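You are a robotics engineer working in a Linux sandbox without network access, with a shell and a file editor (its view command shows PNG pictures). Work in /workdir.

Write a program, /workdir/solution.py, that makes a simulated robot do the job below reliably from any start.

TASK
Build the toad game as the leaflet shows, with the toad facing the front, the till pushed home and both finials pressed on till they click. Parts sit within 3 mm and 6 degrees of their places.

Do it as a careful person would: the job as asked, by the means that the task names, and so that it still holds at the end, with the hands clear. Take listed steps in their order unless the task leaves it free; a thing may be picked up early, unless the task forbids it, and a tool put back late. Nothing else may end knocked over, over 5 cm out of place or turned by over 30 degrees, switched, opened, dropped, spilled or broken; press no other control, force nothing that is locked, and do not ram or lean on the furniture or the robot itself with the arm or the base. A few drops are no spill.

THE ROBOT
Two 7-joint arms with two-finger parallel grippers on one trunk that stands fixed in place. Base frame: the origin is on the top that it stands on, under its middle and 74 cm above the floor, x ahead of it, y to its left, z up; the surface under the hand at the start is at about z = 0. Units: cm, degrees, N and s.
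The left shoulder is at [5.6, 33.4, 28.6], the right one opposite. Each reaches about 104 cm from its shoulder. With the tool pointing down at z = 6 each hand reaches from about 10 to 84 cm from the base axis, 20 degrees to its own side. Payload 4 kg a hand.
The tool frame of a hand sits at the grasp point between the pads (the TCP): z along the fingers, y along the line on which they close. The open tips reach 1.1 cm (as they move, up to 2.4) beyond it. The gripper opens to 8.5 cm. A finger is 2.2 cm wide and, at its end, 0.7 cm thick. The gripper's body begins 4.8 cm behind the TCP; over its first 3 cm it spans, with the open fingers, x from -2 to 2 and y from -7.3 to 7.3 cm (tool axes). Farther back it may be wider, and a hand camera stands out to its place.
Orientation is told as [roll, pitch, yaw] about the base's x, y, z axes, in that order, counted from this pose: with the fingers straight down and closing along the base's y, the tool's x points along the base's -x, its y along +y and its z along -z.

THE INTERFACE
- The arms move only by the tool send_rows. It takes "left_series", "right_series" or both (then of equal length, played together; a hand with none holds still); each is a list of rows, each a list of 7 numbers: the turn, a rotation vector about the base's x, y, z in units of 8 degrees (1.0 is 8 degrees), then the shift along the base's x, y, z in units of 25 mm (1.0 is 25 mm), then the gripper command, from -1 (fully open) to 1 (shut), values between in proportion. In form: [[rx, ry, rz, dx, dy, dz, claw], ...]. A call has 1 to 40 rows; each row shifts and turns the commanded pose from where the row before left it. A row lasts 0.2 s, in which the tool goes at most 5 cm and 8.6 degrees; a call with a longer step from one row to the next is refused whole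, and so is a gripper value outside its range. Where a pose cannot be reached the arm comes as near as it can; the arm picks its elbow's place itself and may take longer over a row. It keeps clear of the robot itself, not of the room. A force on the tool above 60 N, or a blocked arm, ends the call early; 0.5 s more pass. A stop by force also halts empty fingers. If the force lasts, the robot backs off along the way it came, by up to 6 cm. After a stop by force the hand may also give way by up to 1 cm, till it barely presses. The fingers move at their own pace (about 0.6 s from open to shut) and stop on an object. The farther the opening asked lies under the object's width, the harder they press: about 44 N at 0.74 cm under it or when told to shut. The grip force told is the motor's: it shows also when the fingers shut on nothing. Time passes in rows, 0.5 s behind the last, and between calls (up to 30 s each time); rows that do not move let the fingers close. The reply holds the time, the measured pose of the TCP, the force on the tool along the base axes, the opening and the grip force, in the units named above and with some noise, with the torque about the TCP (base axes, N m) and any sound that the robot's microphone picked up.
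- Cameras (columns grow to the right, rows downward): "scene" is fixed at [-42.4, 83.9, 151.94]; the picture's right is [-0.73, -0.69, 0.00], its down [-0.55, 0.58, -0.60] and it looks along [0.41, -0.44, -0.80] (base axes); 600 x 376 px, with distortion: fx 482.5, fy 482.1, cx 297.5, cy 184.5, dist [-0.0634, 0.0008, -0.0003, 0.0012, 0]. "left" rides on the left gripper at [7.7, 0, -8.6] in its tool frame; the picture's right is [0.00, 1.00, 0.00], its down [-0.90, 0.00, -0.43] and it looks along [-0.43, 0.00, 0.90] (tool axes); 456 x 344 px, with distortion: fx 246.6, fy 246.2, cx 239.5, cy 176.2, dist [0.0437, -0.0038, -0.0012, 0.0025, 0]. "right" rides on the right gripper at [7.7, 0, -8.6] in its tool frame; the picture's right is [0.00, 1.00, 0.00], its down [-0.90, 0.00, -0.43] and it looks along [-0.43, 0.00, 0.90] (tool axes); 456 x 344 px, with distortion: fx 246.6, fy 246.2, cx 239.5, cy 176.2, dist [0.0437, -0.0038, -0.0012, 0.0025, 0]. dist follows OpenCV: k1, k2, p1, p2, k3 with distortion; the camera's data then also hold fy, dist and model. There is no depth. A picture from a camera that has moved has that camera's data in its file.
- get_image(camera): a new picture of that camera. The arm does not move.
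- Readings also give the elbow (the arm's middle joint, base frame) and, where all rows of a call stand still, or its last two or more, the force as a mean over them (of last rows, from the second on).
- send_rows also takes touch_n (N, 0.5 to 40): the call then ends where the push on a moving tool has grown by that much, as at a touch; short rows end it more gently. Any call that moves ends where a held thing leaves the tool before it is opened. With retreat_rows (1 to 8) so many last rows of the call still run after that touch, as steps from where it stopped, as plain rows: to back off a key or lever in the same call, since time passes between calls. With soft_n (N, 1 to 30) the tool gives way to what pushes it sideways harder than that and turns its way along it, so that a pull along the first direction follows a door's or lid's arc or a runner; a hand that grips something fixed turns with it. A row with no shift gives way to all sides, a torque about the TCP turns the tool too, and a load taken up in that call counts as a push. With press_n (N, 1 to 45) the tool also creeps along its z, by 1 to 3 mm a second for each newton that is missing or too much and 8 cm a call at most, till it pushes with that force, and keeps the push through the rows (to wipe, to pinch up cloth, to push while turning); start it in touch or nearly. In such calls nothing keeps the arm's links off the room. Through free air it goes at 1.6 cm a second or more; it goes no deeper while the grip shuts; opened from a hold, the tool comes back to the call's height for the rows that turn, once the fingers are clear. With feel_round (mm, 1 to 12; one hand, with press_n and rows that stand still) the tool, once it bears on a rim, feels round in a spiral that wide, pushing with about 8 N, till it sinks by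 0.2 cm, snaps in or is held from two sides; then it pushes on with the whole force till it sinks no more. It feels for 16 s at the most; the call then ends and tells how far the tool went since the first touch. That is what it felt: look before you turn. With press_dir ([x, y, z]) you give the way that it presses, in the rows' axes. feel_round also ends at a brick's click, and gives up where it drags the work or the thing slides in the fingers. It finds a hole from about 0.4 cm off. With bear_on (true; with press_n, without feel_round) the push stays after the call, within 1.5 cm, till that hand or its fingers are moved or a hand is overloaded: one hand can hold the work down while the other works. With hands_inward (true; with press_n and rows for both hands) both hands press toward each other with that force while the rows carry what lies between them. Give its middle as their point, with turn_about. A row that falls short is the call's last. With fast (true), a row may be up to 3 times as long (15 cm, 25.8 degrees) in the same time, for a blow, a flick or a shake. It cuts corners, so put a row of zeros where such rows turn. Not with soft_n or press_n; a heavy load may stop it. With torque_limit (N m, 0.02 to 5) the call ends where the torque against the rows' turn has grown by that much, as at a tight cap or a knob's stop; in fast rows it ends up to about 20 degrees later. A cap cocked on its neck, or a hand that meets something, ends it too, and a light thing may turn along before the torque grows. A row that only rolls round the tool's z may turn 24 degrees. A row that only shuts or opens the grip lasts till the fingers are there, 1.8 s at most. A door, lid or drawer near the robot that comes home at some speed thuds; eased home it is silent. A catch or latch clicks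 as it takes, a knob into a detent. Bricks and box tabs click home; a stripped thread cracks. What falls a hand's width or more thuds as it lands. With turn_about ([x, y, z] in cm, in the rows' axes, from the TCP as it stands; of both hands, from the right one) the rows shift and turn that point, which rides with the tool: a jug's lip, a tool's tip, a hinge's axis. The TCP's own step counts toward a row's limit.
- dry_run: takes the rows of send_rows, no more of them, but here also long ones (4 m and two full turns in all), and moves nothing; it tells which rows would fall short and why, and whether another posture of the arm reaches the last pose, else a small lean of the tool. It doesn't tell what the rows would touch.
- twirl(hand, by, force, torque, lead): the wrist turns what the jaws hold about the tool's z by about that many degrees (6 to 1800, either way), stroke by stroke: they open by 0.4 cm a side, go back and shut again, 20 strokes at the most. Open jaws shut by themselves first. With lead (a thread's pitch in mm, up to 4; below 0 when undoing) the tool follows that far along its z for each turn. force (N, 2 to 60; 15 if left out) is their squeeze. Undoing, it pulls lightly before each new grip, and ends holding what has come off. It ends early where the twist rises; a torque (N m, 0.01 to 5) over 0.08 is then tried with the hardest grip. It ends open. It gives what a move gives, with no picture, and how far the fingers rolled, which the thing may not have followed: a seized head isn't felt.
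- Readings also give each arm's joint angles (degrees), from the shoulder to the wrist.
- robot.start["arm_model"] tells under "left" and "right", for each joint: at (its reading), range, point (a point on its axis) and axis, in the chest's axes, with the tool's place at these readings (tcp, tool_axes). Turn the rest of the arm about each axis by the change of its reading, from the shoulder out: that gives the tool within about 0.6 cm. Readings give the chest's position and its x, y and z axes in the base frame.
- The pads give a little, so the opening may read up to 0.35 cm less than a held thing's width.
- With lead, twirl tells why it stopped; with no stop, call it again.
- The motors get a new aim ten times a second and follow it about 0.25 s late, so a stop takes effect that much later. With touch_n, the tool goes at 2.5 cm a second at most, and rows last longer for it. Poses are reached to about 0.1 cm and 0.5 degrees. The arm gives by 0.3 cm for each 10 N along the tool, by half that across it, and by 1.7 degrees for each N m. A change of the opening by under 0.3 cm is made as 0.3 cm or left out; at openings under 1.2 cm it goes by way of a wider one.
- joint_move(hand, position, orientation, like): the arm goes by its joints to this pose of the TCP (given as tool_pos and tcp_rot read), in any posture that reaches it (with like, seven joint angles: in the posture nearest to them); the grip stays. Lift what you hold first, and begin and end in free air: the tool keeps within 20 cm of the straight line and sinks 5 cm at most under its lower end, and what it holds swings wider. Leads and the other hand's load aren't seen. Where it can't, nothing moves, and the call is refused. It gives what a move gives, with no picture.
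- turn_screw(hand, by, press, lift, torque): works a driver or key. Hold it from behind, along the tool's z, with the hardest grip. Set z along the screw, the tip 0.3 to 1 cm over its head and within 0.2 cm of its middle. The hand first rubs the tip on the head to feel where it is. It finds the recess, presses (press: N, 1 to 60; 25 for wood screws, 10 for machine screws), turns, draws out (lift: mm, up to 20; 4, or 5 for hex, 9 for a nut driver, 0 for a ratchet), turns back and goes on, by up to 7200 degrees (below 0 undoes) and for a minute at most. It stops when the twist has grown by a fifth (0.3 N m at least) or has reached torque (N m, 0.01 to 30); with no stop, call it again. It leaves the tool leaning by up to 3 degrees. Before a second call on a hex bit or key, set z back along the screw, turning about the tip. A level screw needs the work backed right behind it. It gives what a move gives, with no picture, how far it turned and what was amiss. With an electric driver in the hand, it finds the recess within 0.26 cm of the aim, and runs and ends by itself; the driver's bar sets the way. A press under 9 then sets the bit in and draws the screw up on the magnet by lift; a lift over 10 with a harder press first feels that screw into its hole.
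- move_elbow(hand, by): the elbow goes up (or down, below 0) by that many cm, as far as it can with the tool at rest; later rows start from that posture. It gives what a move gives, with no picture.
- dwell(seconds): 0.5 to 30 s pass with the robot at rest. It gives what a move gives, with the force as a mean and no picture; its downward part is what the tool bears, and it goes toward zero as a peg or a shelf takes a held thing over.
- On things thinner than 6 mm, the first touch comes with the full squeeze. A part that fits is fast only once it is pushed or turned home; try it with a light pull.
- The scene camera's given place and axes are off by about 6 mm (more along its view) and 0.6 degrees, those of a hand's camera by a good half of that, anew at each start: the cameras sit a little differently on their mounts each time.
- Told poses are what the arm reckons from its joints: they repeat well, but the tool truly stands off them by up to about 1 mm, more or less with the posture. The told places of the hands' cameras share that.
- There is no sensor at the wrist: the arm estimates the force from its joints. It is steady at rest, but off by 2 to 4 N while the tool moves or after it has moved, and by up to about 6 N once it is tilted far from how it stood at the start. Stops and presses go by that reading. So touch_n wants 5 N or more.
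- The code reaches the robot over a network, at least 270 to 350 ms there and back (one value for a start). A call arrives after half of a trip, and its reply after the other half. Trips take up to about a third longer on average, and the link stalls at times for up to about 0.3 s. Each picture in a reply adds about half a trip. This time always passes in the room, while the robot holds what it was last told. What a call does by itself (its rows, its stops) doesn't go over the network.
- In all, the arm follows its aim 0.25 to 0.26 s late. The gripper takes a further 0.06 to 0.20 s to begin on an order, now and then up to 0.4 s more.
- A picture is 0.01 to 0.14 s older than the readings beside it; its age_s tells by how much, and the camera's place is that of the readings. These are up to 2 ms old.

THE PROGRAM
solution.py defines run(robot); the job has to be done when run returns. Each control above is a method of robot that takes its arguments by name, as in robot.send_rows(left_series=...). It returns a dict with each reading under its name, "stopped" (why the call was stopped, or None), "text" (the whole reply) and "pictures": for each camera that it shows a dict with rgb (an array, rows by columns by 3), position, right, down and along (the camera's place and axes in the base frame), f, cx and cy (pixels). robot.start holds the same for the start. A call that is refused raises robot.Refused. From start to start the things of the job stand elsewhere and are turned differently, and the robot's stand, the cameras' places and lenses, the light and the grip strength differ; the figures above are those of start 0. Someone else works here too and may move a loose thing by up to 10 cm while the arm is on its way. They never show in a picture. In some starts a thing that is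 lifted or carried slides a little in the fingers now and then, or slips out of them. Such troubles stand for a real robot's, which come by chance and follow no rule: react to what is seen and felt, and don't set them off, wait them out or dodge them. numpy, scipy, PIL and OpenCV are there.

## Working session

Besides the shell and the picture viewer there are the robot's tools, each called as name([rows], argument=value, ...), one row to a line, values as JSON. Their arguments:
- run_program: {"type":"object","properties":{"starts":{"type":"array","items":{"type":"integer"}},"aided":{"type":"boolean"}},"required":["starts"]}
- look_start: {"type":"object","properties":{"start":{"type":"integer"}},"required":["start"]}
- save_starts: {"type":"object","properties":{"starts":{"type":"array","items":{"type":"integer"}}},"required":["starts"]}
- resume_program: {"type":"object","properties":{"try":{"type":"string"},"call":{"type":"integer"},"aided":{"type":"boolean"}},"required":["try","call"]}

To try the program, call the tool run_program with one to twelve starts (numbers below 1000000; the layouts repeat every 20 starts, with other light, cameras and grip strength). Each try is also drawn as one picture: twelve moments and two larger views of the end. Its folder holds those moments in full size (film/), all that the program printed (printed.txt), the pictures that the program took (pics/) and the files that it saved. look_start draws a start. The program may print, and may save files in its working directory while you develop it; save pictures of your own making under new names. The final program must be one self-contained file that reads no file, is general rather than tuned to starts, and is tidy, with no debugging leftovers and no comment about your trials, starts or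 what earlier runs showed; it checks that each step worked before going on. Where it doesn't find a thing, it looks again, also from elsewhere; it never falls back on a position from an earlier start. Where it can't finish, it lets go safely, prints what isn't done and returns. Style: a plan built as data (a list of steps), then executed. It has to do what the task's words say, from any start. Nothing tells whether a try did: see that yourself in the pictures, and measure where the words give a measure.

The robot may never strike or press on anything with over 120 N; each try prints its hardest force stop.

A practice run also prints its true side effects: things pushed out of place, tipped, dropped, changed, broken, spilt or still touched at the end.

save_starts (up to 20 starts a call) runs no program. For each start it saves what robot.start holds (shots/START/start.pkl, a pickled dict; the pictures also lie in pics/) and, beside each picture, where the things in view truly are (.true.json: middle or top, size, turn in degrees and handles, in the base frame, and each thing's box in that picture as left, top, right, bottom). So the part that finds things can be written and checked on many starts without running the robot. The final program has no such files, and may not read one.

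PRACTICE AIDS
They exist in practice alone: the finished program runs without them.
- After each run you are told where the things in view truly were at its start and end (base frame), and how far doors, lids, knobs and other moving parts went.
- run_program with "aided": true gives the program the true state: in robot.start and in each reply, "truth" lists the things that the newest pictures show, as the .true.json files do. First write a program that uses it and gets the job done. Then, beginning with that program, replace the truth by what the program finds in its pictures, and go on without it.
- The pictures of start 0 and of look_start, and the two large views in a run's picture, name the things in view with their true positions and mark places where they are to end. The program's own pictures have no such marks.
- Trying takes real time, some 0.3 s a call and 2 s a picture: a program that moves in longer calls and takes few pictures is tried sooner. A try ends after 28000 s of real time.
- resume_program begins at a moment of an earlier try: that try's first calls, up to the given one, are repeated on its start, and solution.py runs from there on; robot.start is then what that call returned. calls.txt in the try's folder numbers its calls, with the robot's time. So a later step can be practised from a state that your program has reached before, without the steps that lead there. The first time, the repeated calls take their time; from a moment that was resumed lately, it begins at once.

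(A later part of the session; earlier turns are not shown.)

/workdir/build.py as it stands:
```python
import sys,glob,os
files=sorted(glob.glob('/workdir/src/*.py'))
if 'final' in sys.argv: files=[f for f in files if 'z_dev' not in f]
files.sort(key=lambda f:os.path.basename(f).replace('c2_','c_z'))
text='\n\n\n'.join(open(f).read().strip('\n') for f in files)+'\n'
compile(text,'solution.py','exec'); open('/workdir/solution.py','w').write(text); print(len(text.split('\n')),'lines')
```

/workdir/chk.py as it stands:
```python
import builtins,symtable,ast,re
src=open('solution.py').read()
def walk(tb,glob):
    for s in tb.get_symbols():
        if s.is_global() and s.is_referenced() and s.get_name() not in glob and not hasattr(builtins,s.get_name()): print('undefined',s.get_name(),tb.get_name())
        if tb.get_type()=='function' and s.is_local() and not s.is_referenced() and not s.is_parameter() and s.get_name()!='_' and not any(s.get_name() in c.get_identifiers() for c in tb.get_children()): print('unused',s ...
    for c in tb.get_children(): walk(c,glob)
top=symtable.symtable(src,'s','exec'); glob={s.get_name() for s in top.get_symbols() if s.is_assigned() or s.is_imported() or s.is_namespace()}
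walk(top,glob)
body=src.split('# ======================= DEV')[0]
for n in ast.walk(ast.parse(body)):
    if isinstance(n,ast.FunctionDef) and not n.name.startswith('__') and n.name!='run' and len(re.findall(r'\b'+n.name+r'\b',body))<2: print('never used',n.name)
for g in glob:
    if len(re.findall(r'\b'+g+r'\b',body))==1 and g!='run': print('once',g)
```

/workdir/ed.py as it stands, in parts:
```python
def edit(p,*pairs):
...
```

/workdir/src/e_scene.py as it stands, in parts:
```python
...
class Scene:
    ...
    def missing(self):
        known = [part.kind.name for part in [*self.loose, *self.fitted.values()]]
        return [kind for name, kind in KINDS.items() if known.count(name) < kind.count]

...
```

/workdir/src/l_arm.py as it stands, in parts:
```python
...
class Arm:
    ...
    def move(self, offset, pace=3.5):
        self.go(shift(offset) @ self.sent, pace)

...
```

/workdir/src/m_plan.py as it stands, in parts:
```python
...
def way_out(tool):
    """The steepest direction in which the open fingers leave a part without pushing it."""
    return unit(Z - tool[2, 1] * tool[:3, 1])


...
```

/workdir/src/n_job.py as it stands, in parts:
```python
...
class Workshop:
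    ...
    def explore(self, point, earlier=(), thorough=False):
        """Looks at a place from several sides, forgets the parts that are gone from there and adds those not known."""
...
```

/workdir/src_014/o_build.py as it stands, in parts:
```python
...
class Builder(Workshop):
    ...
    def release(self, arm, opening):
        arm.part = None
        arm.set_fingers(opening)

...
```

```bash
cd /workdir && cat src/n_job.py src/z_dev.py
```

```text
# ---------------------------------------------------------------------------
# The job
# ---------------------------------------------------------------------------

AIRSPACE = Shape(1.5, green=[box((-11, 11), (-9, 9), (0, 16.5))])


def overhead(point, height, yaw):
    return shift(np.clip(point[0], 22, 52), point[1], height) @ turn(Z, yaw) @ DOWN


class Askew(Setback):
    """A part lies so in the fingers that it has to be set down and taken anew."""


class Workshop:
    """The two arms and what they know of the table: moving about and looking."""

    def __init__(self, robot):
        self.robot, self.scene = robot, Scene()
        self.arms = self.right, self.left = Arm(robot, "right"), Arm(robot, "left")
        self.right.other, self.left.other = self.left, self.right

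    def crossing_height(self, arm, path):
        """The least height at which the hand and its part pass well over everything along a path."""
        if len(self.scene.furnishing) < len(FURNISHING):
            return CLEAR_HEIGHT - 8
        obstacles = self.scene.bodies(arm.part) + [Body(AIRSPACE, self.scene.cabinet)]
        load = hands([SAME], max(arm.gap, arm.opening))
        load += [Body(arm.part.shape, inv(arm.grip.tool))] if arm.part else []
        for height in range(8, CLEAR_HEIGHT, 2):
            movers = [Body(shape, raised(tool, height) @ place) for tool in path[::2] + path[-1:] for shape, place in load]
            if min(lowest(*body) for body in movers) > 3 and clearance(movers, obstacles, 2.1) > 2:
                return height
        return CLEAR_HEIGHT

    def transit(self, arm, goal):
        """Takes a hand straight up, across and straight down to a pose."""
        path, posture = arm.swing(goal)
        height = self.crossing_height(arm, path)
        path = [raised(pose, height) for pose in path]
        easy = not arm.twisted()
        if easy:
            rise = between(arm.sent, path[0], 3.5) + path[:1] if path[0][2, 3] > arm.sent[2, 3] + 0.3 else []
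            easy = arm.play(rise + path[1:]) and not arm.cramped(posture)
            if arm.stopped:
                raise Setback(f"the {arm.side} arm met something")
        if not easy:
            if arm.tool[2, 3] < CLEAR_HEIGHT - 2:
                arm.glide(raised(arm.sent, CLEAR_HEIGHT))
            over = raised(goal, CLEAR_HEIGHT)
            inward = unit(arm.chain.points[1] - over[:3, 3]) * (1, 1, 0)
            arm.rearrange(over if arm.chain.postures(over) else shift(12 * inward) @ over, posture)
            arm.go(raised(goal, height))
        if not arm.at(goal):
            arm.go(goal)

    def park(self, arm):
        if not arm.parked:
            poses = [overhead((33, 50 * arm.outward), 36, yaw) for yaw in range(0, 360, 45)]
            self.transit(arm, min(poses, key=lambda pose: arm.strain(pose) + apart(arm.tool, pose)[1] / 90))
            arm.parked = True

    def give_turn(self, arm):
        """Clears the table's airspace for one arm."""
        self.park(arm.other)
        arm.parked = False

    def view(self, arm, point, height, yaw):
        arm.opening = arm.opening if arm.part else OPEN
        self.transit(arm, overhead(point, height, yaw))
        return arm.look()

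    def views_round(self, arm, point, height, yaws, off=5):
        return [self.view(arm, point - off * turn(Z, yaw)[:3, 0], height, yaw) for yaw in yaws]

    def looker(self, point):
        """The arm that is to look at a place."""
        near = [arm for arm in self.arms if arm.outward * point[1] > -15]
        arm = min(near, key=lambda arm: (arm.parked, -arm.outward * point[1]))
        self.give_turn(arm)
        return arm

    def survey(self):
        """Finds the furnishing, calibrates each hand's camera on the cabinet and finds the parts."""
        overviews = {self.right: self.view(self.right, (34, -22), 42, 0), self.left: self.view(self.left, (34, 28), 42, 0)}
        views = list(overviews.values())
        if not self.scene.find_furnishing(FURNISHING["cabinet"], views):
            self.find_cabinet()
        for arm, tray in (self.left, "rack"), (self.right, "board"):
            self.give_turn(arm)
            self.calibrate(arm, overviews[arm])
            for name in "board", "rack", "leaflet":
                self.scene.find_furnishing(FURNISHING[name], views)
            if tray in self.scene.furnishing:
                self.explore(self.scene.furnishing[tray].middle, [overviews[arm]])
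        self.search()

    def calibrate(self, arm, overview):
        cabinet = self.scene.furnishing["cabinet"]
        for _ in range(3):
            views = [overview] + [self.view(arm, cabinet.middle + 2 * turn(Z, yaw)[:3, 0], 26, yaw) for yaw in (-90, 180)]
            arm.reconcile(views)
            if calibrate(arm.camera, views, cabinet):
                return
            self.find_cabinet()
            self.give_turn(arm)
            overview = self.view(arm, cabinet.middle, 38, 0)
        raise Setback("the cabinet can't be measured")

    def find_cabinet(self):
        """Looks for the cabinet from higher up, from more and more places."""
        known, views = self.scene.furnishing.get("cabinet"), []
        for point in [known.middle if known else (32, 5), (32, 5), (32, -12), (32, 24)]:
            arm = self.looker(point)
            views += [self.view(arm, point, 38, yaw) for yaw in (-90, 180)]
            if self.scene.find_furnishing(FURNISHING["cabinet"], views):
                self.scene.refine(self.scene.furnishing["cabinet"], views)
                return
        raise Setback("the cabinet can't be found")

    def explore(self, point, earlier=(), thorough=False):
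        """Looks at a place from several sides, forgets the parts that are gone from there and adds those not known."""
        arm, scene, views = self.looker(point), self.scene, []
        yaws = (180, 90, -90, 0) if arm is self.left else (180, -30, -90, 90)
        for yaw in yaws[:4 if thorough else 2]:
            with suppress(Setback):
                views += self.views_round(arm, point, 25 + scene.ground(point) / 2, [yaw], 6 * thorough)
        if not views:
            return
        for name in FURNISHING.keys() - scene.furnishing.keys():
            scene.find_furnishing(FURNISHING[name], views)
        scene.loose = [part for part in scene.loose if not part.lost and not scene.gone(part, views)]
        known = len(scene.loose)
        views += earlier
        scene.find_parts(views, point, thorough)
        for part in scene.loose[known:]:
            scene.refine(part, views)

    def search(self, thorough=False):
        """Looks for the parts that aren't where they were: there first, then all over the table."""
        places = [part.middle for part in self.scene.loose if part.lost]
        self.scene.loose = [part for part in self.scene.loose if not part.lost]
        start = places[0] if places else np.zeros(3)
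        grid = [np.array((x, y, 0.0)) for x in (24, 44) for y in range(-44, 45, 22)]
        for point in places + sorted(grid, key=lambda point: length(point - start)):
            if self.scene.missing():
                self.explore(point, thorough=thorough or bool(places))

    def track_cabinet(self, view):
        cabinet = self.scene.furnishing["cabinet"]
        pose, found = settle(cabinet, [view], (0.3, 0.3, 0, 0, 0, 1.5), self.scene.bodies(cabinet), (7, 3, 1.5))
        if found.support < 0.28:
            cabinet.lost = True
            raise Setback("the cabinet isn't where it was")
        cabinet.pose = pose

    def track_part(self, arm, view):
        """Measures how a wall or the till lies between the fingers, in which it may have slid or pivoted."""
        part, pads = arm.part, np.array((0, 0, fingertip(arm.grip.width) - 0.8))
        follow = follow_till if part.shape is TILL else follow_wall
        held, support = follow(part.shape, view, inv(arm.grip.tool), pads, [*view.hand, *self.scene.bodies(part)])
        if support < 0.3:
            raise Askew(f"the {part.kind.name} has shifted in the fingers")
        arm.grip, part.pose = arm.grip._replace(tool=inv(held)), view.tool @ held
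# ======================= DEV ONLY =======================
import pickle, time, traceback, sys
DEV = dict(n=0, truth=[], clock=0, calls=0, text='')
LOG = open('log.txt', 'w', buffering=1)
class Budget(BaseException): pass
def fmt(v, d=2): return '[' + ' '.join(f'{x:.{d}f}' for x in np.ravel(v)) + ']'
def caller(k=2):
    f = sys._getframe(k); names = []
    while f and len(names) < 2:
        if f.f_code.co_name not in ('play', 'glide', 'go', 'move', 'wrapped', '<listcomp>', '<lambda>', 'dev_play', 'dev_look', 'dev_measure', 'settle', 'fit'): names.append(f.f_code.co_name)
        f = f.f_back
    return '<'.join(names)
def log(*a): _print(f"{DEV['clock']:.0f}#{DEV['calls']}", *a, file=LOG)
_print = print
def print(*a): log('SAY', *a); _print(f"{DEV['clock']:.0f}", *a)
class Spy:
    def __init__(s, r): s.r = r; s.start = r.start; s.Refused = r.Refused; DEV['keys'] = set(r.start); DEV['t0'] = r.start['clock']
    def __getattr__(s, n):
        def f(**k):
            DEV['calls'] += 1
            if DEV['clock'] - DEV['t0'] > MAX_CLOCK or DEV['n'] > MAX_LOOKS: raise Budget()
            d = getattr(s.r, n)(**k); DEV['clock'] = d.get('clock', DEV['clock']); DEV['reply'] = d; DEV['text'] = d.get('text', '')
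            if n == 'get_image': DEV['truth'] = d.get('truth', [])
            if n == 'joint_move': log('JOINT_MOVE', k['hand'], fmt(k['position'], 0), fmt(k['like'], 0))
            return d
        return f
MAX_CLOCK, MAX_LOOKS = 1600, 220
_play, _look, _measure, _run = Arm.play, Arm.look, measure, run
def dev_play(s, poses, **o):
    try: ok = _play(s, poses, **o)
    finally:
        extra = [l[:160] for l in DEV['text'].split('\n') if l.split(':')[0] not in DEV['keys'] and 'joints allow' not in l and 'mean force' not in l and 'changed by as much' not in l and l.strip()]
        log(s.side[0], caller(), len(poses), *[f'{k}={v}' for k, v in o.items() if k != 'touch_n'], fmt(s.tool[:3, 3]), 'e', fmt((poses[-1] - s.tool)[:3, 3]), f'{apart(s.tool, poses[-1])[1]:.1f}', 'F', fmt(s.force, 0), 'g', s.gap,
            *(['q', fmt(s.angles, 0)] if 'transit' in caller() else []), 'TOUCH' if s.stopped and 'changed by' in s.stopped else '', *extra)
    return ok
def truth_of(s):
    t = [t for t in DEV['truth'] if s.part and s.part.kind.name in t['name'].replace('toad game', '')]
    if not t: return ''
    t = min(t, key=lambda t: length(s.part.middle - t['centre']))
    return f"true-est {fmt(s.tool[:3, :3].T @ (t['centre'] - s.part.middle))} tilt {t['tilt']}/{slope(s.part.pose[:3, 2]):.1f} yaw {t['yaw']}/{heading(s.part.pose[:3, 0]):.1f}"
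def dev_look(s):
    v = _look(s); DEV['n'] += 1; v.number = DEV['n']; p = DEV['reply']['pictures'][s.side]; B = DEV['builder']
    pickle.dump(dict(picture=p, reading=s.tool, side=s.side, gap=s.gap, mount=s.camera.mount, error=s.camera.error, cream=s.camera.cream, truth=DEV['truth'], where=caller(), calls=DEV['calls'],
                     things=[(t.kind.name, t.pose) for t in [*B.scene.furnishing.values(), *B.scene.loose]], fitted=[(n, t.kind.name, t.seat) for n, t in B.scene.fitted.items()],
                     held=s.part and (s.part.kind.name, s.grip.tool, s.grip.width)), open(f"v{DEV['n']:03d}.pkl", 'wb'))
    log('LOOK', DEV['n'], s.side[0], caller(), truth_of(s))
    return v
def dev_measure(sightings, *a, **k):
    f = _measure(sightings, *a, **k); DEV['found'] = f; shape = sightings[0].shape
    name = [n for n, kind in {**FURNISHING, **KINDS}.items() if kind.shape is shape][0]
    if not any(n in caller() for n in ('follow', 'guess', 'gone')): log('   measure', name, caller(), fmt(f.values[:15] if len(f.values) > 6 else f.values[f.doubts > 0]), f'sup {f.support:.2f}')
    return f
Arm.play, Arm.look, measure = dev_play, dev_look, dev_measure
def wrap(cls, name, say):
    old = getattr(cls, name)
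    def wrapped(s, *a, **k):
        t = time.process_time(); r = old(s, *a, **k); m = say(s, a, r)
        if m is not None: log('  ', name, m, f'({time.process_time() - t:.1f}s)' if time.process_time() - t > 1 else '')
        return r
    setattr(cls, name, wrapped)
def spied(f):
    def g(shape, view, held, pads, blockers):
        t = time.process_time(); r = f(shape, view, held, pads, blockers); DEV['held'] = (r[1], time.process_time() - t); return r
    return g
follow_wall, follow_till = spied(follow_wall), spied(follow_till)
_track = Workshop.track_part
def dev_track(s, arm, *a, **k):
    g = arm.grip.tool
    try: _track(s, arm, *a, **k)
    finally:
        m = arm.part.shape.middle
        log('   held', arm.part.kind.name, 'moved', fmt(apply(inv(arm.grip.tool), m) - apply(inv(g), m)), fmt(rotvec(inv(arm.grip.tool) @ g), 1), f"sup {DEV['held'][0]:.2f}", truth_of(arm))
Workshop.track_part = dev_track
def save_state(s, a, r):
    sc = s.scene
    pickle.dump(dict(arms={m.side: (m.offset, m.camera.mount, m.camera.error, m.camera.cream, m.parked) for m in s.arms},
                     things=[(t.kind.name, t.pose) for t in [*sc.furnishing.values(), *sc.loose]], fitted=[(n, t.kind.name, t.seat) for n, t in sc.fitted.items()]), open(f"state{DEV['calls']}.pkl", 'wb'))
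    return f'======== {a[0].name} {a[0].name in sc.fitted}'
wrap(Builder, 'advance', save_state)
RESUME = None
ONLY = []
if ONLY: PLAN[:] = [s for s in PLAN if s.name in ONLY]
def restore(s):
    d = pickle.load(open(RESUME, 'rb')); sc = s.scene
    for m in s.arms:
        m.offset, m.camera.mount, m.camera.error, m.camera.cream, m.parked = d['arms'][m.side]; m.read(s.robot.start)
    for k, T in d['things']:
        if k in FURNISHING: sc.furnishing[k] = Thing(FURNISHING[k], T)
        else: sc.loose.append(Thing(KINDS[k], T))
    sc.fitted = {n: Fitted(KINDS[k], T, sc.furnishing['cabinet']) for n, k, T in d['fitted']}
if RESUME: Workshop.survey = restore
wrap(Scene, 'offset', lambda s, a, r: f'{a[0].kind.name} {r:.2f}')
_pick = Builder.pick_up
def dev_pick(s, c):
    log('PICK', c.part.kind.name, c.arm.side, 'g', [i for i, g in enumerate(c.part.kind.grips) if g is c.grip], c.grip.width, 'rough' * c.grip.rough, f'cost {c.cost:.1f} open {c.source.opening:.1f}', fmt(c.part.middle, 1), 'level' * c.part.level, f'lean {slope(-(c.source.pose @ c.grip.tool)[:3, 2]):.0f}')
    _pick(s, c)
Builder.pick_up = dev_pick
wrap(Builder, 'short_by', lambda s, a, r: f'{r.mean():.2f} {r.min():.2f} {r.max():.2f}')
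wrap(Scene, 'gone', lambda s, a, r: f'{a[0].kind.name} {r} {fmt(s.agreement(*a)[1:3])}' if r or s.agreement(*a).share < .4 and s.agreement(*a).seen > .5 else None)
wrap(Scene, 'find_parts', lambda s, a, r: ' '.join(f'{p.kind.name}{fmt(p.middle, 1)}/{slope(p.pose[:3, 2]):.0f}' for p in s.loose))
wrap(Scene, 'find_furnishing', lambda s, a, r: f'{a[0].name} {r and fmt(s.furnishing[a[0].name].middle, 1)}')
_explore = Workshop.explore
def dev_explore(s, point, *a, **k):
    known = [p for p in s.scene.loose if not p.lost]; n = DEV['n']; t = time.process_time()
    _explore(s, point, *a, **k)
    if k.get('thorough'):
        log('EXPLORED views', n + 1, DEV['n'], f'{time.process_time() - t:.0f}s')
        for p in s.scene.loose:
            if p not in known:
                T = [t for t in DEV['truth'] if p.kind.name in t['name'].replace('toad game', '')]
                log('FOUND', p.kind.name, fmt(p.middle, 1), f'tilt {slope(p.pose[:3, 2]):.0f}', 'level' * p.level, 'true', [(t['centre'], t['tilt'], t['yaw']) for t in sorted(T, key=lambda t: length(p.middle - t['centre']))[:1]])
Workshop.explore = dev_explore
DROPS = {}
_transit = Workshop.transit
def dev_transit(s, arm, goal):
    name = arm.part and arm.part.kind.name
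    if DROPS.get(name) and caller() .split('<')[0] in ('set_in', 'slide_down', 'slide_in'):
        share = DROPS[name].pop(0)
        if share is not None:
            path, _ = arm.swing(goal); h = s.crossing_height(arm, path)
            if share: 
                path = [raised(p, h) for p in path]; arm.play(between(arm.sent, path[0], 3.5) + path[:max(1, int(share * len(path)))])
            log('DROP', name, fmt(arm.part.middle, 1)); part = arm.part; arm.part = None; arm.set_fingers(arm.gap + 1.0); part.lost = True
            raise Setback('dev drop')
    _transit(s, arm, goal)
Workshop.transit = dev_transit
_init = Workshop.__init__
def dev_init(s, robot):
    DEV['builder'] = s; _init(s, robot)
    if DROP_TEST:
        rng = np.random.default_rng(int(abs(robot.start['left_tool_pos'][0] * 1000 + robot.start['right_tool_pos'][1] * 100)))
        for n in DROP_TEST: DROPS.setdefault(n, []).append(rng.choice([0, 0.01, 0.2, 0.4, 0.6]))
DROP_TEST = []
Workshop.__init__ = dev_init
def run(robot):
    try: _run(Spy(robot))
    except BaseException: print(traceback.format_exc()[-900:])
    log('END')
```

```bash
cd /workdir && cat src/o_build.py
```

```text
MOST_TRIES = 14


class Builder(Workshop):
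    """Carries out the steps of a plan."""

    def __init__(self, robot, plan):
        super().__init__(robot)
        self.plan, self.doubted = plan, set()
        self.actions = {"set in": self.set_in, "slide down": self.slide_down, "slide in": self.slide_in,
                        "press down": partial(self.press, forces=[12]), "click on": partial(self.press, forces=[25, 45]),
                        "push home": self.push_home}

    def planner(self, part, step, cabinet=None):
        return Planner(self.scene, self.arms, part, step, self.scene.cabinet if cabinet is None else cabinet)

    @property
    def holder(self):
        return next((arm for arm in self.arms if arm.part), None)

    def undone(self):
        return [step for step in self.plan if step.name not in self.scene.fitted or not self.scene.fitted[step.name].fast]

    def build(self):
        """Works through the plan. It is done when a last look shows every part in its seat."""
        tries = Counter()
        while max(tries.values(), default=0) < MOST_TRIES:
            step = next(iter(self.undone()), None)
            name = step.name if step else "last look"
            try:
                if any(thing.lost for thing in [*self.scene.loose, self.scene.furnishing["cabinet"]]):
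                    self.regain()
                    continue
                if step:
                    self.advance(step)
                else:
                    self.review()
                    if not self.undone():
                        return
            except (Setback, self.robot.Refused) as setback:
                print(f"{name}: {setback}")
            tries[name] += 1

    def advance(self, step):
        """Brings a step on by one carry, or makes its part fast once it is in."""
        if step.name in self.scene.fitted:
            self.actions[step.finish](step)
            self.scene.fitted[step.name].fast = True
        elif arm := self.holder or self.fetch(step):
            try:
                self.deliver(arm, step)
            except Askew as setback:
                print(f"{step.name}: {setback}")
                self.set_aside(self.holder)

    def withdraw(self):
        """Lets go of what is still held and takes the hands clear."""
        if self.holder:
            with suppress(Setback, self.robot.Refused):
                self.set_aside(self.holder)
        for arm in self.arms * 2:
            with suppress(Setback, self.robot.Refused):
                self.park(arm)

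    # Checking the work

    def regain(self):
        """Finds again what has been moved or has fallen. A fall may have hit the game, or ended in a seat."""
        scene, cabinet = self.scene, self.scene.furnishing["cabinet"]
        if cabinet.lost:
            self.find_cabinet()
        if scene.fitted and any(part.lost and length(part.middle[:2] - cabinet.middle[:2]) < 14 + part.shape.radius
                                and part.middle[2] > DECK for part in scene.loose):
            self.review()
        self.search()
        for step, part in itertools.product(self.plan, list(scene.loose)):
            seated = any(np.all(np.less(apart(part.pose @ twin, cabinet.pose @ step.seat), (0.25, 6)))
                         for twin in part.kind.twins)
            if seated and part.kind is step.kind and step.name not in {*scene.fitted, *self.doubted}:
                scene.seat_part(step.name, part, step.seat, not step.finish)
                self.doubted.add(step.name)

    def review(self):
        """Looks the game over from both sides of its front."""
        scene, cabinet = self.scene, self.scene.furnishing["cabinet"]
        views = self.views_round(self.looker(cabinet.middle), cabinet.middle, 28,
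                                 heading(cabinet.pose[:3, 1]) + np.array([-45, 45]))
        self.inspect(views)
        for step in self.plan:
            part = scene.fitted.get(step.name)
            if part and step.finish == "push home":
                part.fast = scene.offset(part, views) < 0.25
            elif part and not step.finish and scene.offset(part, views) > 0.45:
                scene.unseat(step.name)

    def inspect(self, views):
        """Strikes from the fitted parts those that the views don't show in their seats."""
        for view in views:
            self.track_cabinet(view)
        for name, part in list(self.scene.fitted.items()):
            if self.scene.gone(part, views):
                self.scene.unseat(name)

    # Taking and leaving parts

    def fetch(self, step):
        """Picks up a part for a step and gives the arm that holds it; or prepares for that and gives None."""
        parts = [part for part in self.scene.loose if part.kind is step.kind]
        on_game = [part for part in parts if self.scene.ground(part.middle) == DECK]
        planners = [self.planner(part, step) for part in on_game or parts]
        if not planners:
            return self.search(thorough=True)
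        if not planners[0].can_seat():
            return self.make_room(planners[0].part, step)
        for carries in 1, 2, 3:
            if carry := cheapest(planner.carry(planner.part.pose, carries) for planner in planners):
                self.pick_up(carry)
                return carry.arm
        return self.nudge(planners[0])

    def pick_up(self, carry):
        arm, part, grip, opening = carry.arm, carry.part, carry.grip, carry.source.opening
        part.pose = carry.source.pose
        tool = part.pose @ grip.tool
        out, obstacles = way_out(tool), self.scene.bodies()
        back = next((back for back in (8, 10, 12, 15) if room([shift(back * out) @ tool], OPEN, obstacles) > 0.4), 18)
        self.give_turn(arm)
        arm.opening = OPEN
        self.transit(arm, shift(back * out) @ tool)
        self.confirm(part, arm.look())
        tool = part.pose @ grip.tool
        tips = apply(tool, gripper_shapes(round(opening, 1))[0].corners)
        above = min(np.max(apply(part.pose, part.shape.corners) @ out) - np.min(tips @ out) + 0.6, 8)
        arm.set_fingers(opening)
        arm.close_in(shift(above * out) @ tool)
        arm.feel(tool, 0.5, TOUCH + 1)
        if arm.at(tool, 0.25):
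            arm.set_fingers(SHUT)
        closed = arm.tool
        if arm.fits(grip):
            arm.glide(shift(2.5 * out) @ arm.sent, 0.7)
            if not arm.fits(grip):
                arm.feel(closed)
        if not arm.fits(grip):
            part.lost = True
            self.scene.misses.append(tool)
            arm.set_fingers(opening)
            arm.move(8 * out)
            raise Setback(f"the fingers didn't get hold of the {part.kind.name}")
        arm.part, arm.grip = part, grip._replace(tool=grip.tool @ shift(apply(inv(tool), closed[:3, 3]) * (1, 0, 1)))
        arm.move(5 * Z, 1.5)

    def confirm(self, part, view):
        """Measures a part from close by, and makes sure that it and its neighbours haven't been moved."""
        before = part.middle
        for other in self.scene.loose:
            other.lost = length(other.middle - before) < 16 and self.scene.gone(other, [view])
        support = self.scene.refine(part, [view])
        moved = length(part.middle - before) > 0.6
        part.lost |= support < (0.45 if moved else 0.2)
        if moved or any(other.lost for other in self.scene.loose):
            raise Setback("a part isn't where it was seen")

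    def deliver(self, arm, step):
        """Takes the part in a hand to its seat, or to where it can be taken anew."""
        part = arm.part
        if "red" in part.kind.colours and not arm.grip.rough:
            self.track_part(arm, arm.look())
        planner = self.planner(part, step)
        target = next(filter(None, (planner.onward(arm, arm.grip, carries) for carries in (1, 2, 3))), None)
        if not target:
            raise Askew(f"the {part.kind.name} can't be brought on as it is held")
        if target.place != "seat":
            return (self.set_down if target.place == "table" else self.hand_over)(arm, target)
        seat = inv(self.scene.cabinet) @ target.pose
        self.give_turn(arm)
        self.actions[step.insert](arm, step, seat)
        self.scene.seat_part(step.name, part, seat, not step.finish)
        self.release(arm, target.opening)
        if step.insert == "slide in":
            arm.move(-2 * self.scene.cabinet[:3, 1], 0.8)
        arm.move(3 * Z, 0.8)
        arm.go(raised(arm.sent, OVER_GAME))
        arm.set_fingers(OPEN)
        self.inspect([arm.look()])

    def release(self, arm, opening):
        arm.part = None
        arm.set_fingers(opening)

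    def set_aside(self, arm):
        target = self.planner(arm.part, None).riddance(arm, arm.grip)
        if not target:
            raise Setback("there is no place to set the part down")
        self.set_down(arm, target)

    def set_down(self, arm, target):
        part, tool = arm.part, target.pose @ arm.grip.tool
        self.give_turn(arm)
        self.transit(arm, shift(0, 0, 2 + part.shape.radius) @ tool)
        arm.feel(shift(0, 0, -0.8) @ tool, 0.5)
        part.lost = True
        self.release(arm, target.opening)
        arm.move(7 * way_out(tool), 1.5)

    def hand_over(self, giver, target):
        """Holds a part out, and lets go of it once the other hand has it."""
        def aside(arm, tool):
            return shift(0, 14 * arm.outward, 0) @ tool @ shift(0, 0, -8)

        part, taker = giver.part, giver.other
        self.give_turn(giver)
        self.transit(giver, target.pose @ giver.grip.tool)
        part.pose = part.pose @ target.twin
        taker.opening, taker.parked = OPEN, False
        self.transit(taker, aside(taker, part.pose @ target.grip.tool))
        taker.go(part.pose @ target.grip.tool @ shift(0, 0, -8), 2)
        seen, _ = settle(part, [taker.look()], (0.3, 0.3, 0.3, 3, 3, 3), hands([giver.tool], giver.gap))
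        tool = seen @ target.grip.tool
        taker.set_fingers(target.opening)
        taker.feel(tool, 0.5, TOUCH + 3)
        if taker.at(tool, 0.4):
            taker.set_fingers(SHUT)
        if taker.fits(target.grip):
            self.release(giver, giver.gap + 1.6)
            taker.part, taker.grip = part, target.grip
        idle = giver if taker.part else taker
        idle.set_fingers(max(idle.opening, target.opening))
        clear = aside(idle, idle.sent)
        idle.go(idle.sent @ shift(0, 0, -8), 1.5)
        idle.go(clear)
        self.park(idle)
        if idle is taker:
            raise Askew(f"the {part.kind.name} couldn't be handed over")

    # Bringing parts into their seats

    def aim(self, arm, seat, offset):
        """The tool's pose that puts the part in its seat, but for an offset in the cabinet's frame."""
        return self.scene.cabinet @ shift(offset) @ seat @ arm.grip.tool

    def sight(self, arm, follow=True):
        view = arm.look()
        self.track_cabinet(view)
        if not arm.fits(arm.grip):
            raise Askew(f"the {arm.part.kind.name} has shifted in the fingers")
        if follow and "red" in arm.part.kind.colours:
            self.track_part(arm, view)

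    def short_by(self, arm, seat, back=Z):
        """How far each corner of the part in the hand still is from its seat, along a direction of the cabinet."""
        part = inv(self.scene.cabinet) @ arm.tool @ inv(arm.grip.tool)
        return (apply(part, arm.part.shape.corners) - apply(seat, arm.part.shape.corners)) @ back

    def set_in(self, arm, step, seat):
        """Lowers a small part into its socket or onto its pin. A touch on the rim tells how deep it then has to go."""
        gate = step.gates[0][2]
        self.transit(arm, self.aim(arm, seat, max(gate + 2, 18.5 - seat[2, 3]) * Z))
        for side in 1, -1, 1:
            self.sight(arm)
            beside = side * np.array(step.beside)
            arm.go(self.aim(arm, seat, beside + (gate + 1.6) * Z))
            arm.feel(self.aim(arm, seat, beside + (gate - 0.7) * Z))
            slid = self.short_by(arm, seat).mean() - gate
            if -0.4 < slid < 1.4:
                arm.grip = arm.grip._replace(tool=arm.grip.tool @ shift(slid * arm.tool[2, :3]))
                arm.move(GAP * Z)
                self.sight(arm)
                arm.close_in(self.aim(arm, seat, (gate + GAP) * Z))
                arm.feel(self.aim(arm, seat, -0.4 * Z))
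                if self.short_by(arm, seat).mean() > 0.28:
                    arm.press(10, feel_round=2)
                    arm.feel(shift(0, 0, -gate - 1) @ arm.sent)
                if self.short_by(arm, seat).mean() < 0.28:
                    return
            arm.move(2.5 * Z, 1)
        raise Askew(f"the {step.name} won't go in")

    def slide_down(self, arm, step, seat):
        """Threads a wall's ends into their grooves and slides it down to the deck."""
        leaning = seat @ turn(Y, 1 - len(step.gates))       # a side wall's top keeps off the tall groove's bottom
        self.transit(arm, self.aim(arm, leaning, step.gates[0] + 3.5 * Z))
        self.sight(arm)
        for gate in step.gates:
            if not any(self.thread(arm, leaning, gate, width) for width in (0.12, 0.18, 0.18, 0.25)):
                raise Askew(f"the {step.name} won't enter its grooves")
        for _ in range(4):
            arm.feel(self.aim(arm, seat, -0.8 * Z), 0.5, TOUCH + 2)
            left = self.short_by(arm, seat).mean()
            if left < 2.2:
                return
            arm.glide(self.aim(arm, seat, (left + 0.5) * Z), 0.4, touch_n=2 * TOUCH)
            self.sight(arm)
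        raise Askew(f"the {step.name} sticks in its grooves")

    def thread(self, arm, seat, gate, width):
        """Wriggles a wall's foot down into the mouths of its grooves; backs out if it won't enter."""
        arm.feel(self.aim(arm, seat, gate + 1.1 * Z), 0.5)
        self.sight(arm)
        arm.go(self.aim(arm, seat, gate + 0.4 * Z))
        angles, heights = np.linspace(0, 10 * np.pi, 40), np.linspace(0.3, -0.8, 40)
        wriggles = [shift(width * np.sin(a), width * np.cos(a), 0) @ turn(Z, 3.5 * width * np.sin(1.4 * a)) for a in angles]
        arm.play([self.aim(arm, seat @ wriggle, gate + height * Z) for wriggle, height in zip(wriggles, heights)],
                 touch_n=TOUCH + 3)
        arm.feel(self.aim(arm, seat, gate - 1.6 * Z))
        self.sight(arm, follow=gate[2] > 5)     # lower down, the posts hide the wall's end
        depth = gate[2] - self.short_by(arm, seat)
        if depth.min() < 0.8:
            arm.move((depth.max() + 1.1) * Z, 0.7)
        return depth.min() >= 0.8

    def slide_in(self, arm, step, seat):
        """Lines the till up before its opening and slides it nearly home."""
        for rise in 0, 0, -0.25, 0.25:
            gate = step.gates[0] + rise * Z
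            self.transit(arm, self.aim(arm, seat, gate - GAP * Y + 14 * Z))
            self.sight(arm)
            arm.go(self.aim(arm, seat, gate - GAP * Y + 2 * Z))
            self.track_part(arm, arm.look())
            try:
                if self.enter(arm, seat, gate):
                    arm.feel(self.aim(arm, seat, (0, -AJAR, 0.1)), 0.4, TOUCH + 5)
                    with suppress(Setback):
                        self.track_cabinet(arm.look())
                    if self.short_by(arm, seat, -Y).mean() < 2.5:
                        return
            finally:
                if arm.part and self.short_by(arm, seat, -Y).mean() >= 2.5:
                    arm.glide(self.aim(arm, seat, gate - GAP * Y), 0.5)
        raise Askew("the till won't go in")

    def enter(self, arm, seat, gate):
        """Leads one corner of the till into the opening, lays it against the side and swings the other in."""
        cocked = seat @ about((5, 6, 0), turn(Z, 4))
        for pose, offset, guarded in ((cocked, (-0.3, -GAP, 0), True), (cocked, (-0.3, 0.45, 0), True),
                                      (cocked, (0.17, 0.45, 0), False), (seat, (0.15, 0.45, 0), True),
                                      (seat, (0.03, 1.6, 0), True)):
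            goal = self.aim(arm, pose, gate + offset)
            arm.feel(goal, 0.25) if guarded else arm.glide(goal, 0.15)
            if not arm.at(goal, 0.3, 1.5):
                return False
        self.sight(arm)
        return self.short_by(arm, seat, -Y).mean() < -gate[1] - 1

    def bring_fingertips(self, poses, lift):
        """Takes the handier arm's shut fingers to above the easiest of some poses; gives that arm and pose."""
        obstacles = self.scene.bodies()
        arm, pose = min(itertools.product(self.arms, poses), key=lambda pair: (
            pair[0].strain(pair[1]) + 2 * pair[0].parked + apart(pair[0].tool, pair[1])[1] / 90
            - 20 * room([shift(0, 0, 0.3) @ pair[1]], SHUT, obstacles, 0.2)))
        self.give_turn(arm)
        arm.opening = SHUT
        self.transit(arm, shift(0, 0, lift) @ pose)
        return arm, pose

    def press(self, step, forces):
        """Presses on a part with the shut fingers, harder till it clicks. A touch then tells whether it is down."""
        top = crown(*self.scene.fitted[step.name]) + fingertip(SHUT) * Z
        arm, pressing = self.bring_fingertips([shift(top) @ turn(Z, yaw) @ DOWN for yaw in range(0, 360, 30)], 3)
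        arm.set_fingers(SHUT)

        def height():
            arm.feel(shift(0, 0, -0.7) @ pressing)
            return (arm.tool - pressing)[2, 3]

        found = height()
        for force in forces if found > -0.4 else []:
            heard = arm.press(force, 6)
            found = height()
            if "snap" in heard or "click" in heard:
                break
        arm.glide(shift(0, 0, 1.5) @ arm.sent, 1)
        arm.go(raised(arm.sent, OVER_GAME))
        if abs(found) > 0.3:
            self.scene.unseat(step.name)
            self.doubted.add(step.name)
            raise Setback("it doesn't sit at the height of its seat")

    def push_home(self, step):
        """Pushes on the till's knob with the shut fingers, a little past where it is home."""
        till = self.scene.fitted[step.name].pose
        inward = till[:3, 1]
        arm, start = self.bring_fingertips([till @ shift(0, -6.3, 0.8 + fingertip(SHUT)) @ turn(Z, yaw) @ DOWN
                                            for yaw in (-90, 90)], 10)
        arm.go(start, 0.5, touch_n=TOUCH + 3)
        arm.glide(shift(2.9 * inward) @ start, 0.25, touch_n=30)
        arm.move(-1.5 * inward, 0.8)
        arm.go(raised(arm.sent, OVER_GAME))

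    # Making room

    def nudge(self, planner):
        """Pushes a part that can't be gripped where it lies a little way off."""
        push = planner.nudging()
        if not push:
            raise Setback("the part can't be reached")
        self.give_turn(push.arm)
        push.arm.opening, planner.part.lost = SHUT, True
        self.transit(push.arm, shift(0, 0, 8) @ push.tool)
        push.arm.feel(push.tool, 0.5)
        push.arm.glide(shift(push.way) @ raised(push.tool, push.arm.tool[2, 3]), 0.25, touch_n=TOUCH + 3)
        push.arm.glide(shift(-0.15 * push.way) @ push.arm.sent)
        push.arm.move(8 * Z, 1.5)

    def make_room(self, till, step):
        """Pushes the cabinet back a little, if something stands in the till's way."""
        scene = self.scene
        for distance in np.arange(1, 4.6, 0.5):
            planner = self.planner(till, step, scene.cabinet @ shift(0, distance, 0))
            if clearance([Body(CABINET, planner.cabinet)], planner.around, 1) > 0.3 and planner.can_seat():
                break
        else:
            raise Setback("there is no room at the seat")
        pushers = [(arm, scene.cabinet @ shift(0, -10.1, 4.7 + fingertip(OPEN)) @ turn(Z, yaw) @ DOWN)
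                   for arm in self.arms for yaw in (-90, 90)]
        arm, tool = min(pushers, key=lambda pusher: pusher[0].strain(pusher[1]) + pusher[0].parked
                        - 10 * room([shift(-0.8 * scene.cabinet[:3, 1]) @ pusher[1]], OPEN, planner.around))
        inward = scene.cabinet[:3, 1]
        self.give_turn(arm)
        arm.opening = OPEN
        self.transit(arm, shift(10 * Z - 0.8 * inward) @ tool)
        self.track_cabinet(arm.look())
        arm.go(shift(-0.8 * inward) @ tool, 0.5, touch_n=TOUCH + 3)
        arm.glide(shift((distance + 0.2) * inward) @ tool, 0.3, touch_n=25)
        arm.move(-0.8 * inward)
        arm.move(10 * Z)
        scene.furnishing["cabinet"].lost = True


def run(robot):
    builder = Builder(robot, PLAN)
    try:
        builder.survey()
        builder.build()
    except (Setback, robot.Refused) as setback:
        print(f"Giving up: {setback}")
    builder.withdraw()
    undone = [step.name for step in builder.undone()]
    print("Not done: " + ", ".join(undone) if undone else "The toad game is built.")
```

```bash
cd /workdir && cat ed.py | head -30 && python - <<'E'
from ed import edit
edit('o_build',("""        self.release(arm, target.opening)
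        arm.move(7 * way_out(tool), 1.5)
""","""        self.release(arm, target.opening)
        arm.move(7 * way_out(tool), 1.5)
        for thorough in False, True:
            if part in self.scene.loose or part.kind in self.scene.missing():
                self.explore(part.middle, thorough=thorough)
"""))
E
python build.py && python chk.py | grep -v unused
```

```text
def edit(p,*pairs):
    p='/workdir/src/'+p+'.py'; s=open(p).read()
    for a,b in pairs:
        if isinstance(a,tuple):
            i=s.index(a[0]); j=s.index(a[1],i) if a[1] else len(s); s=s[:i]+b+s[j:]
        else:
            assert s.count(a)==1,(p,a,s.count(a)); s=s.replace(a,b)
    open(p,'w').write(s)
2248 lines
```

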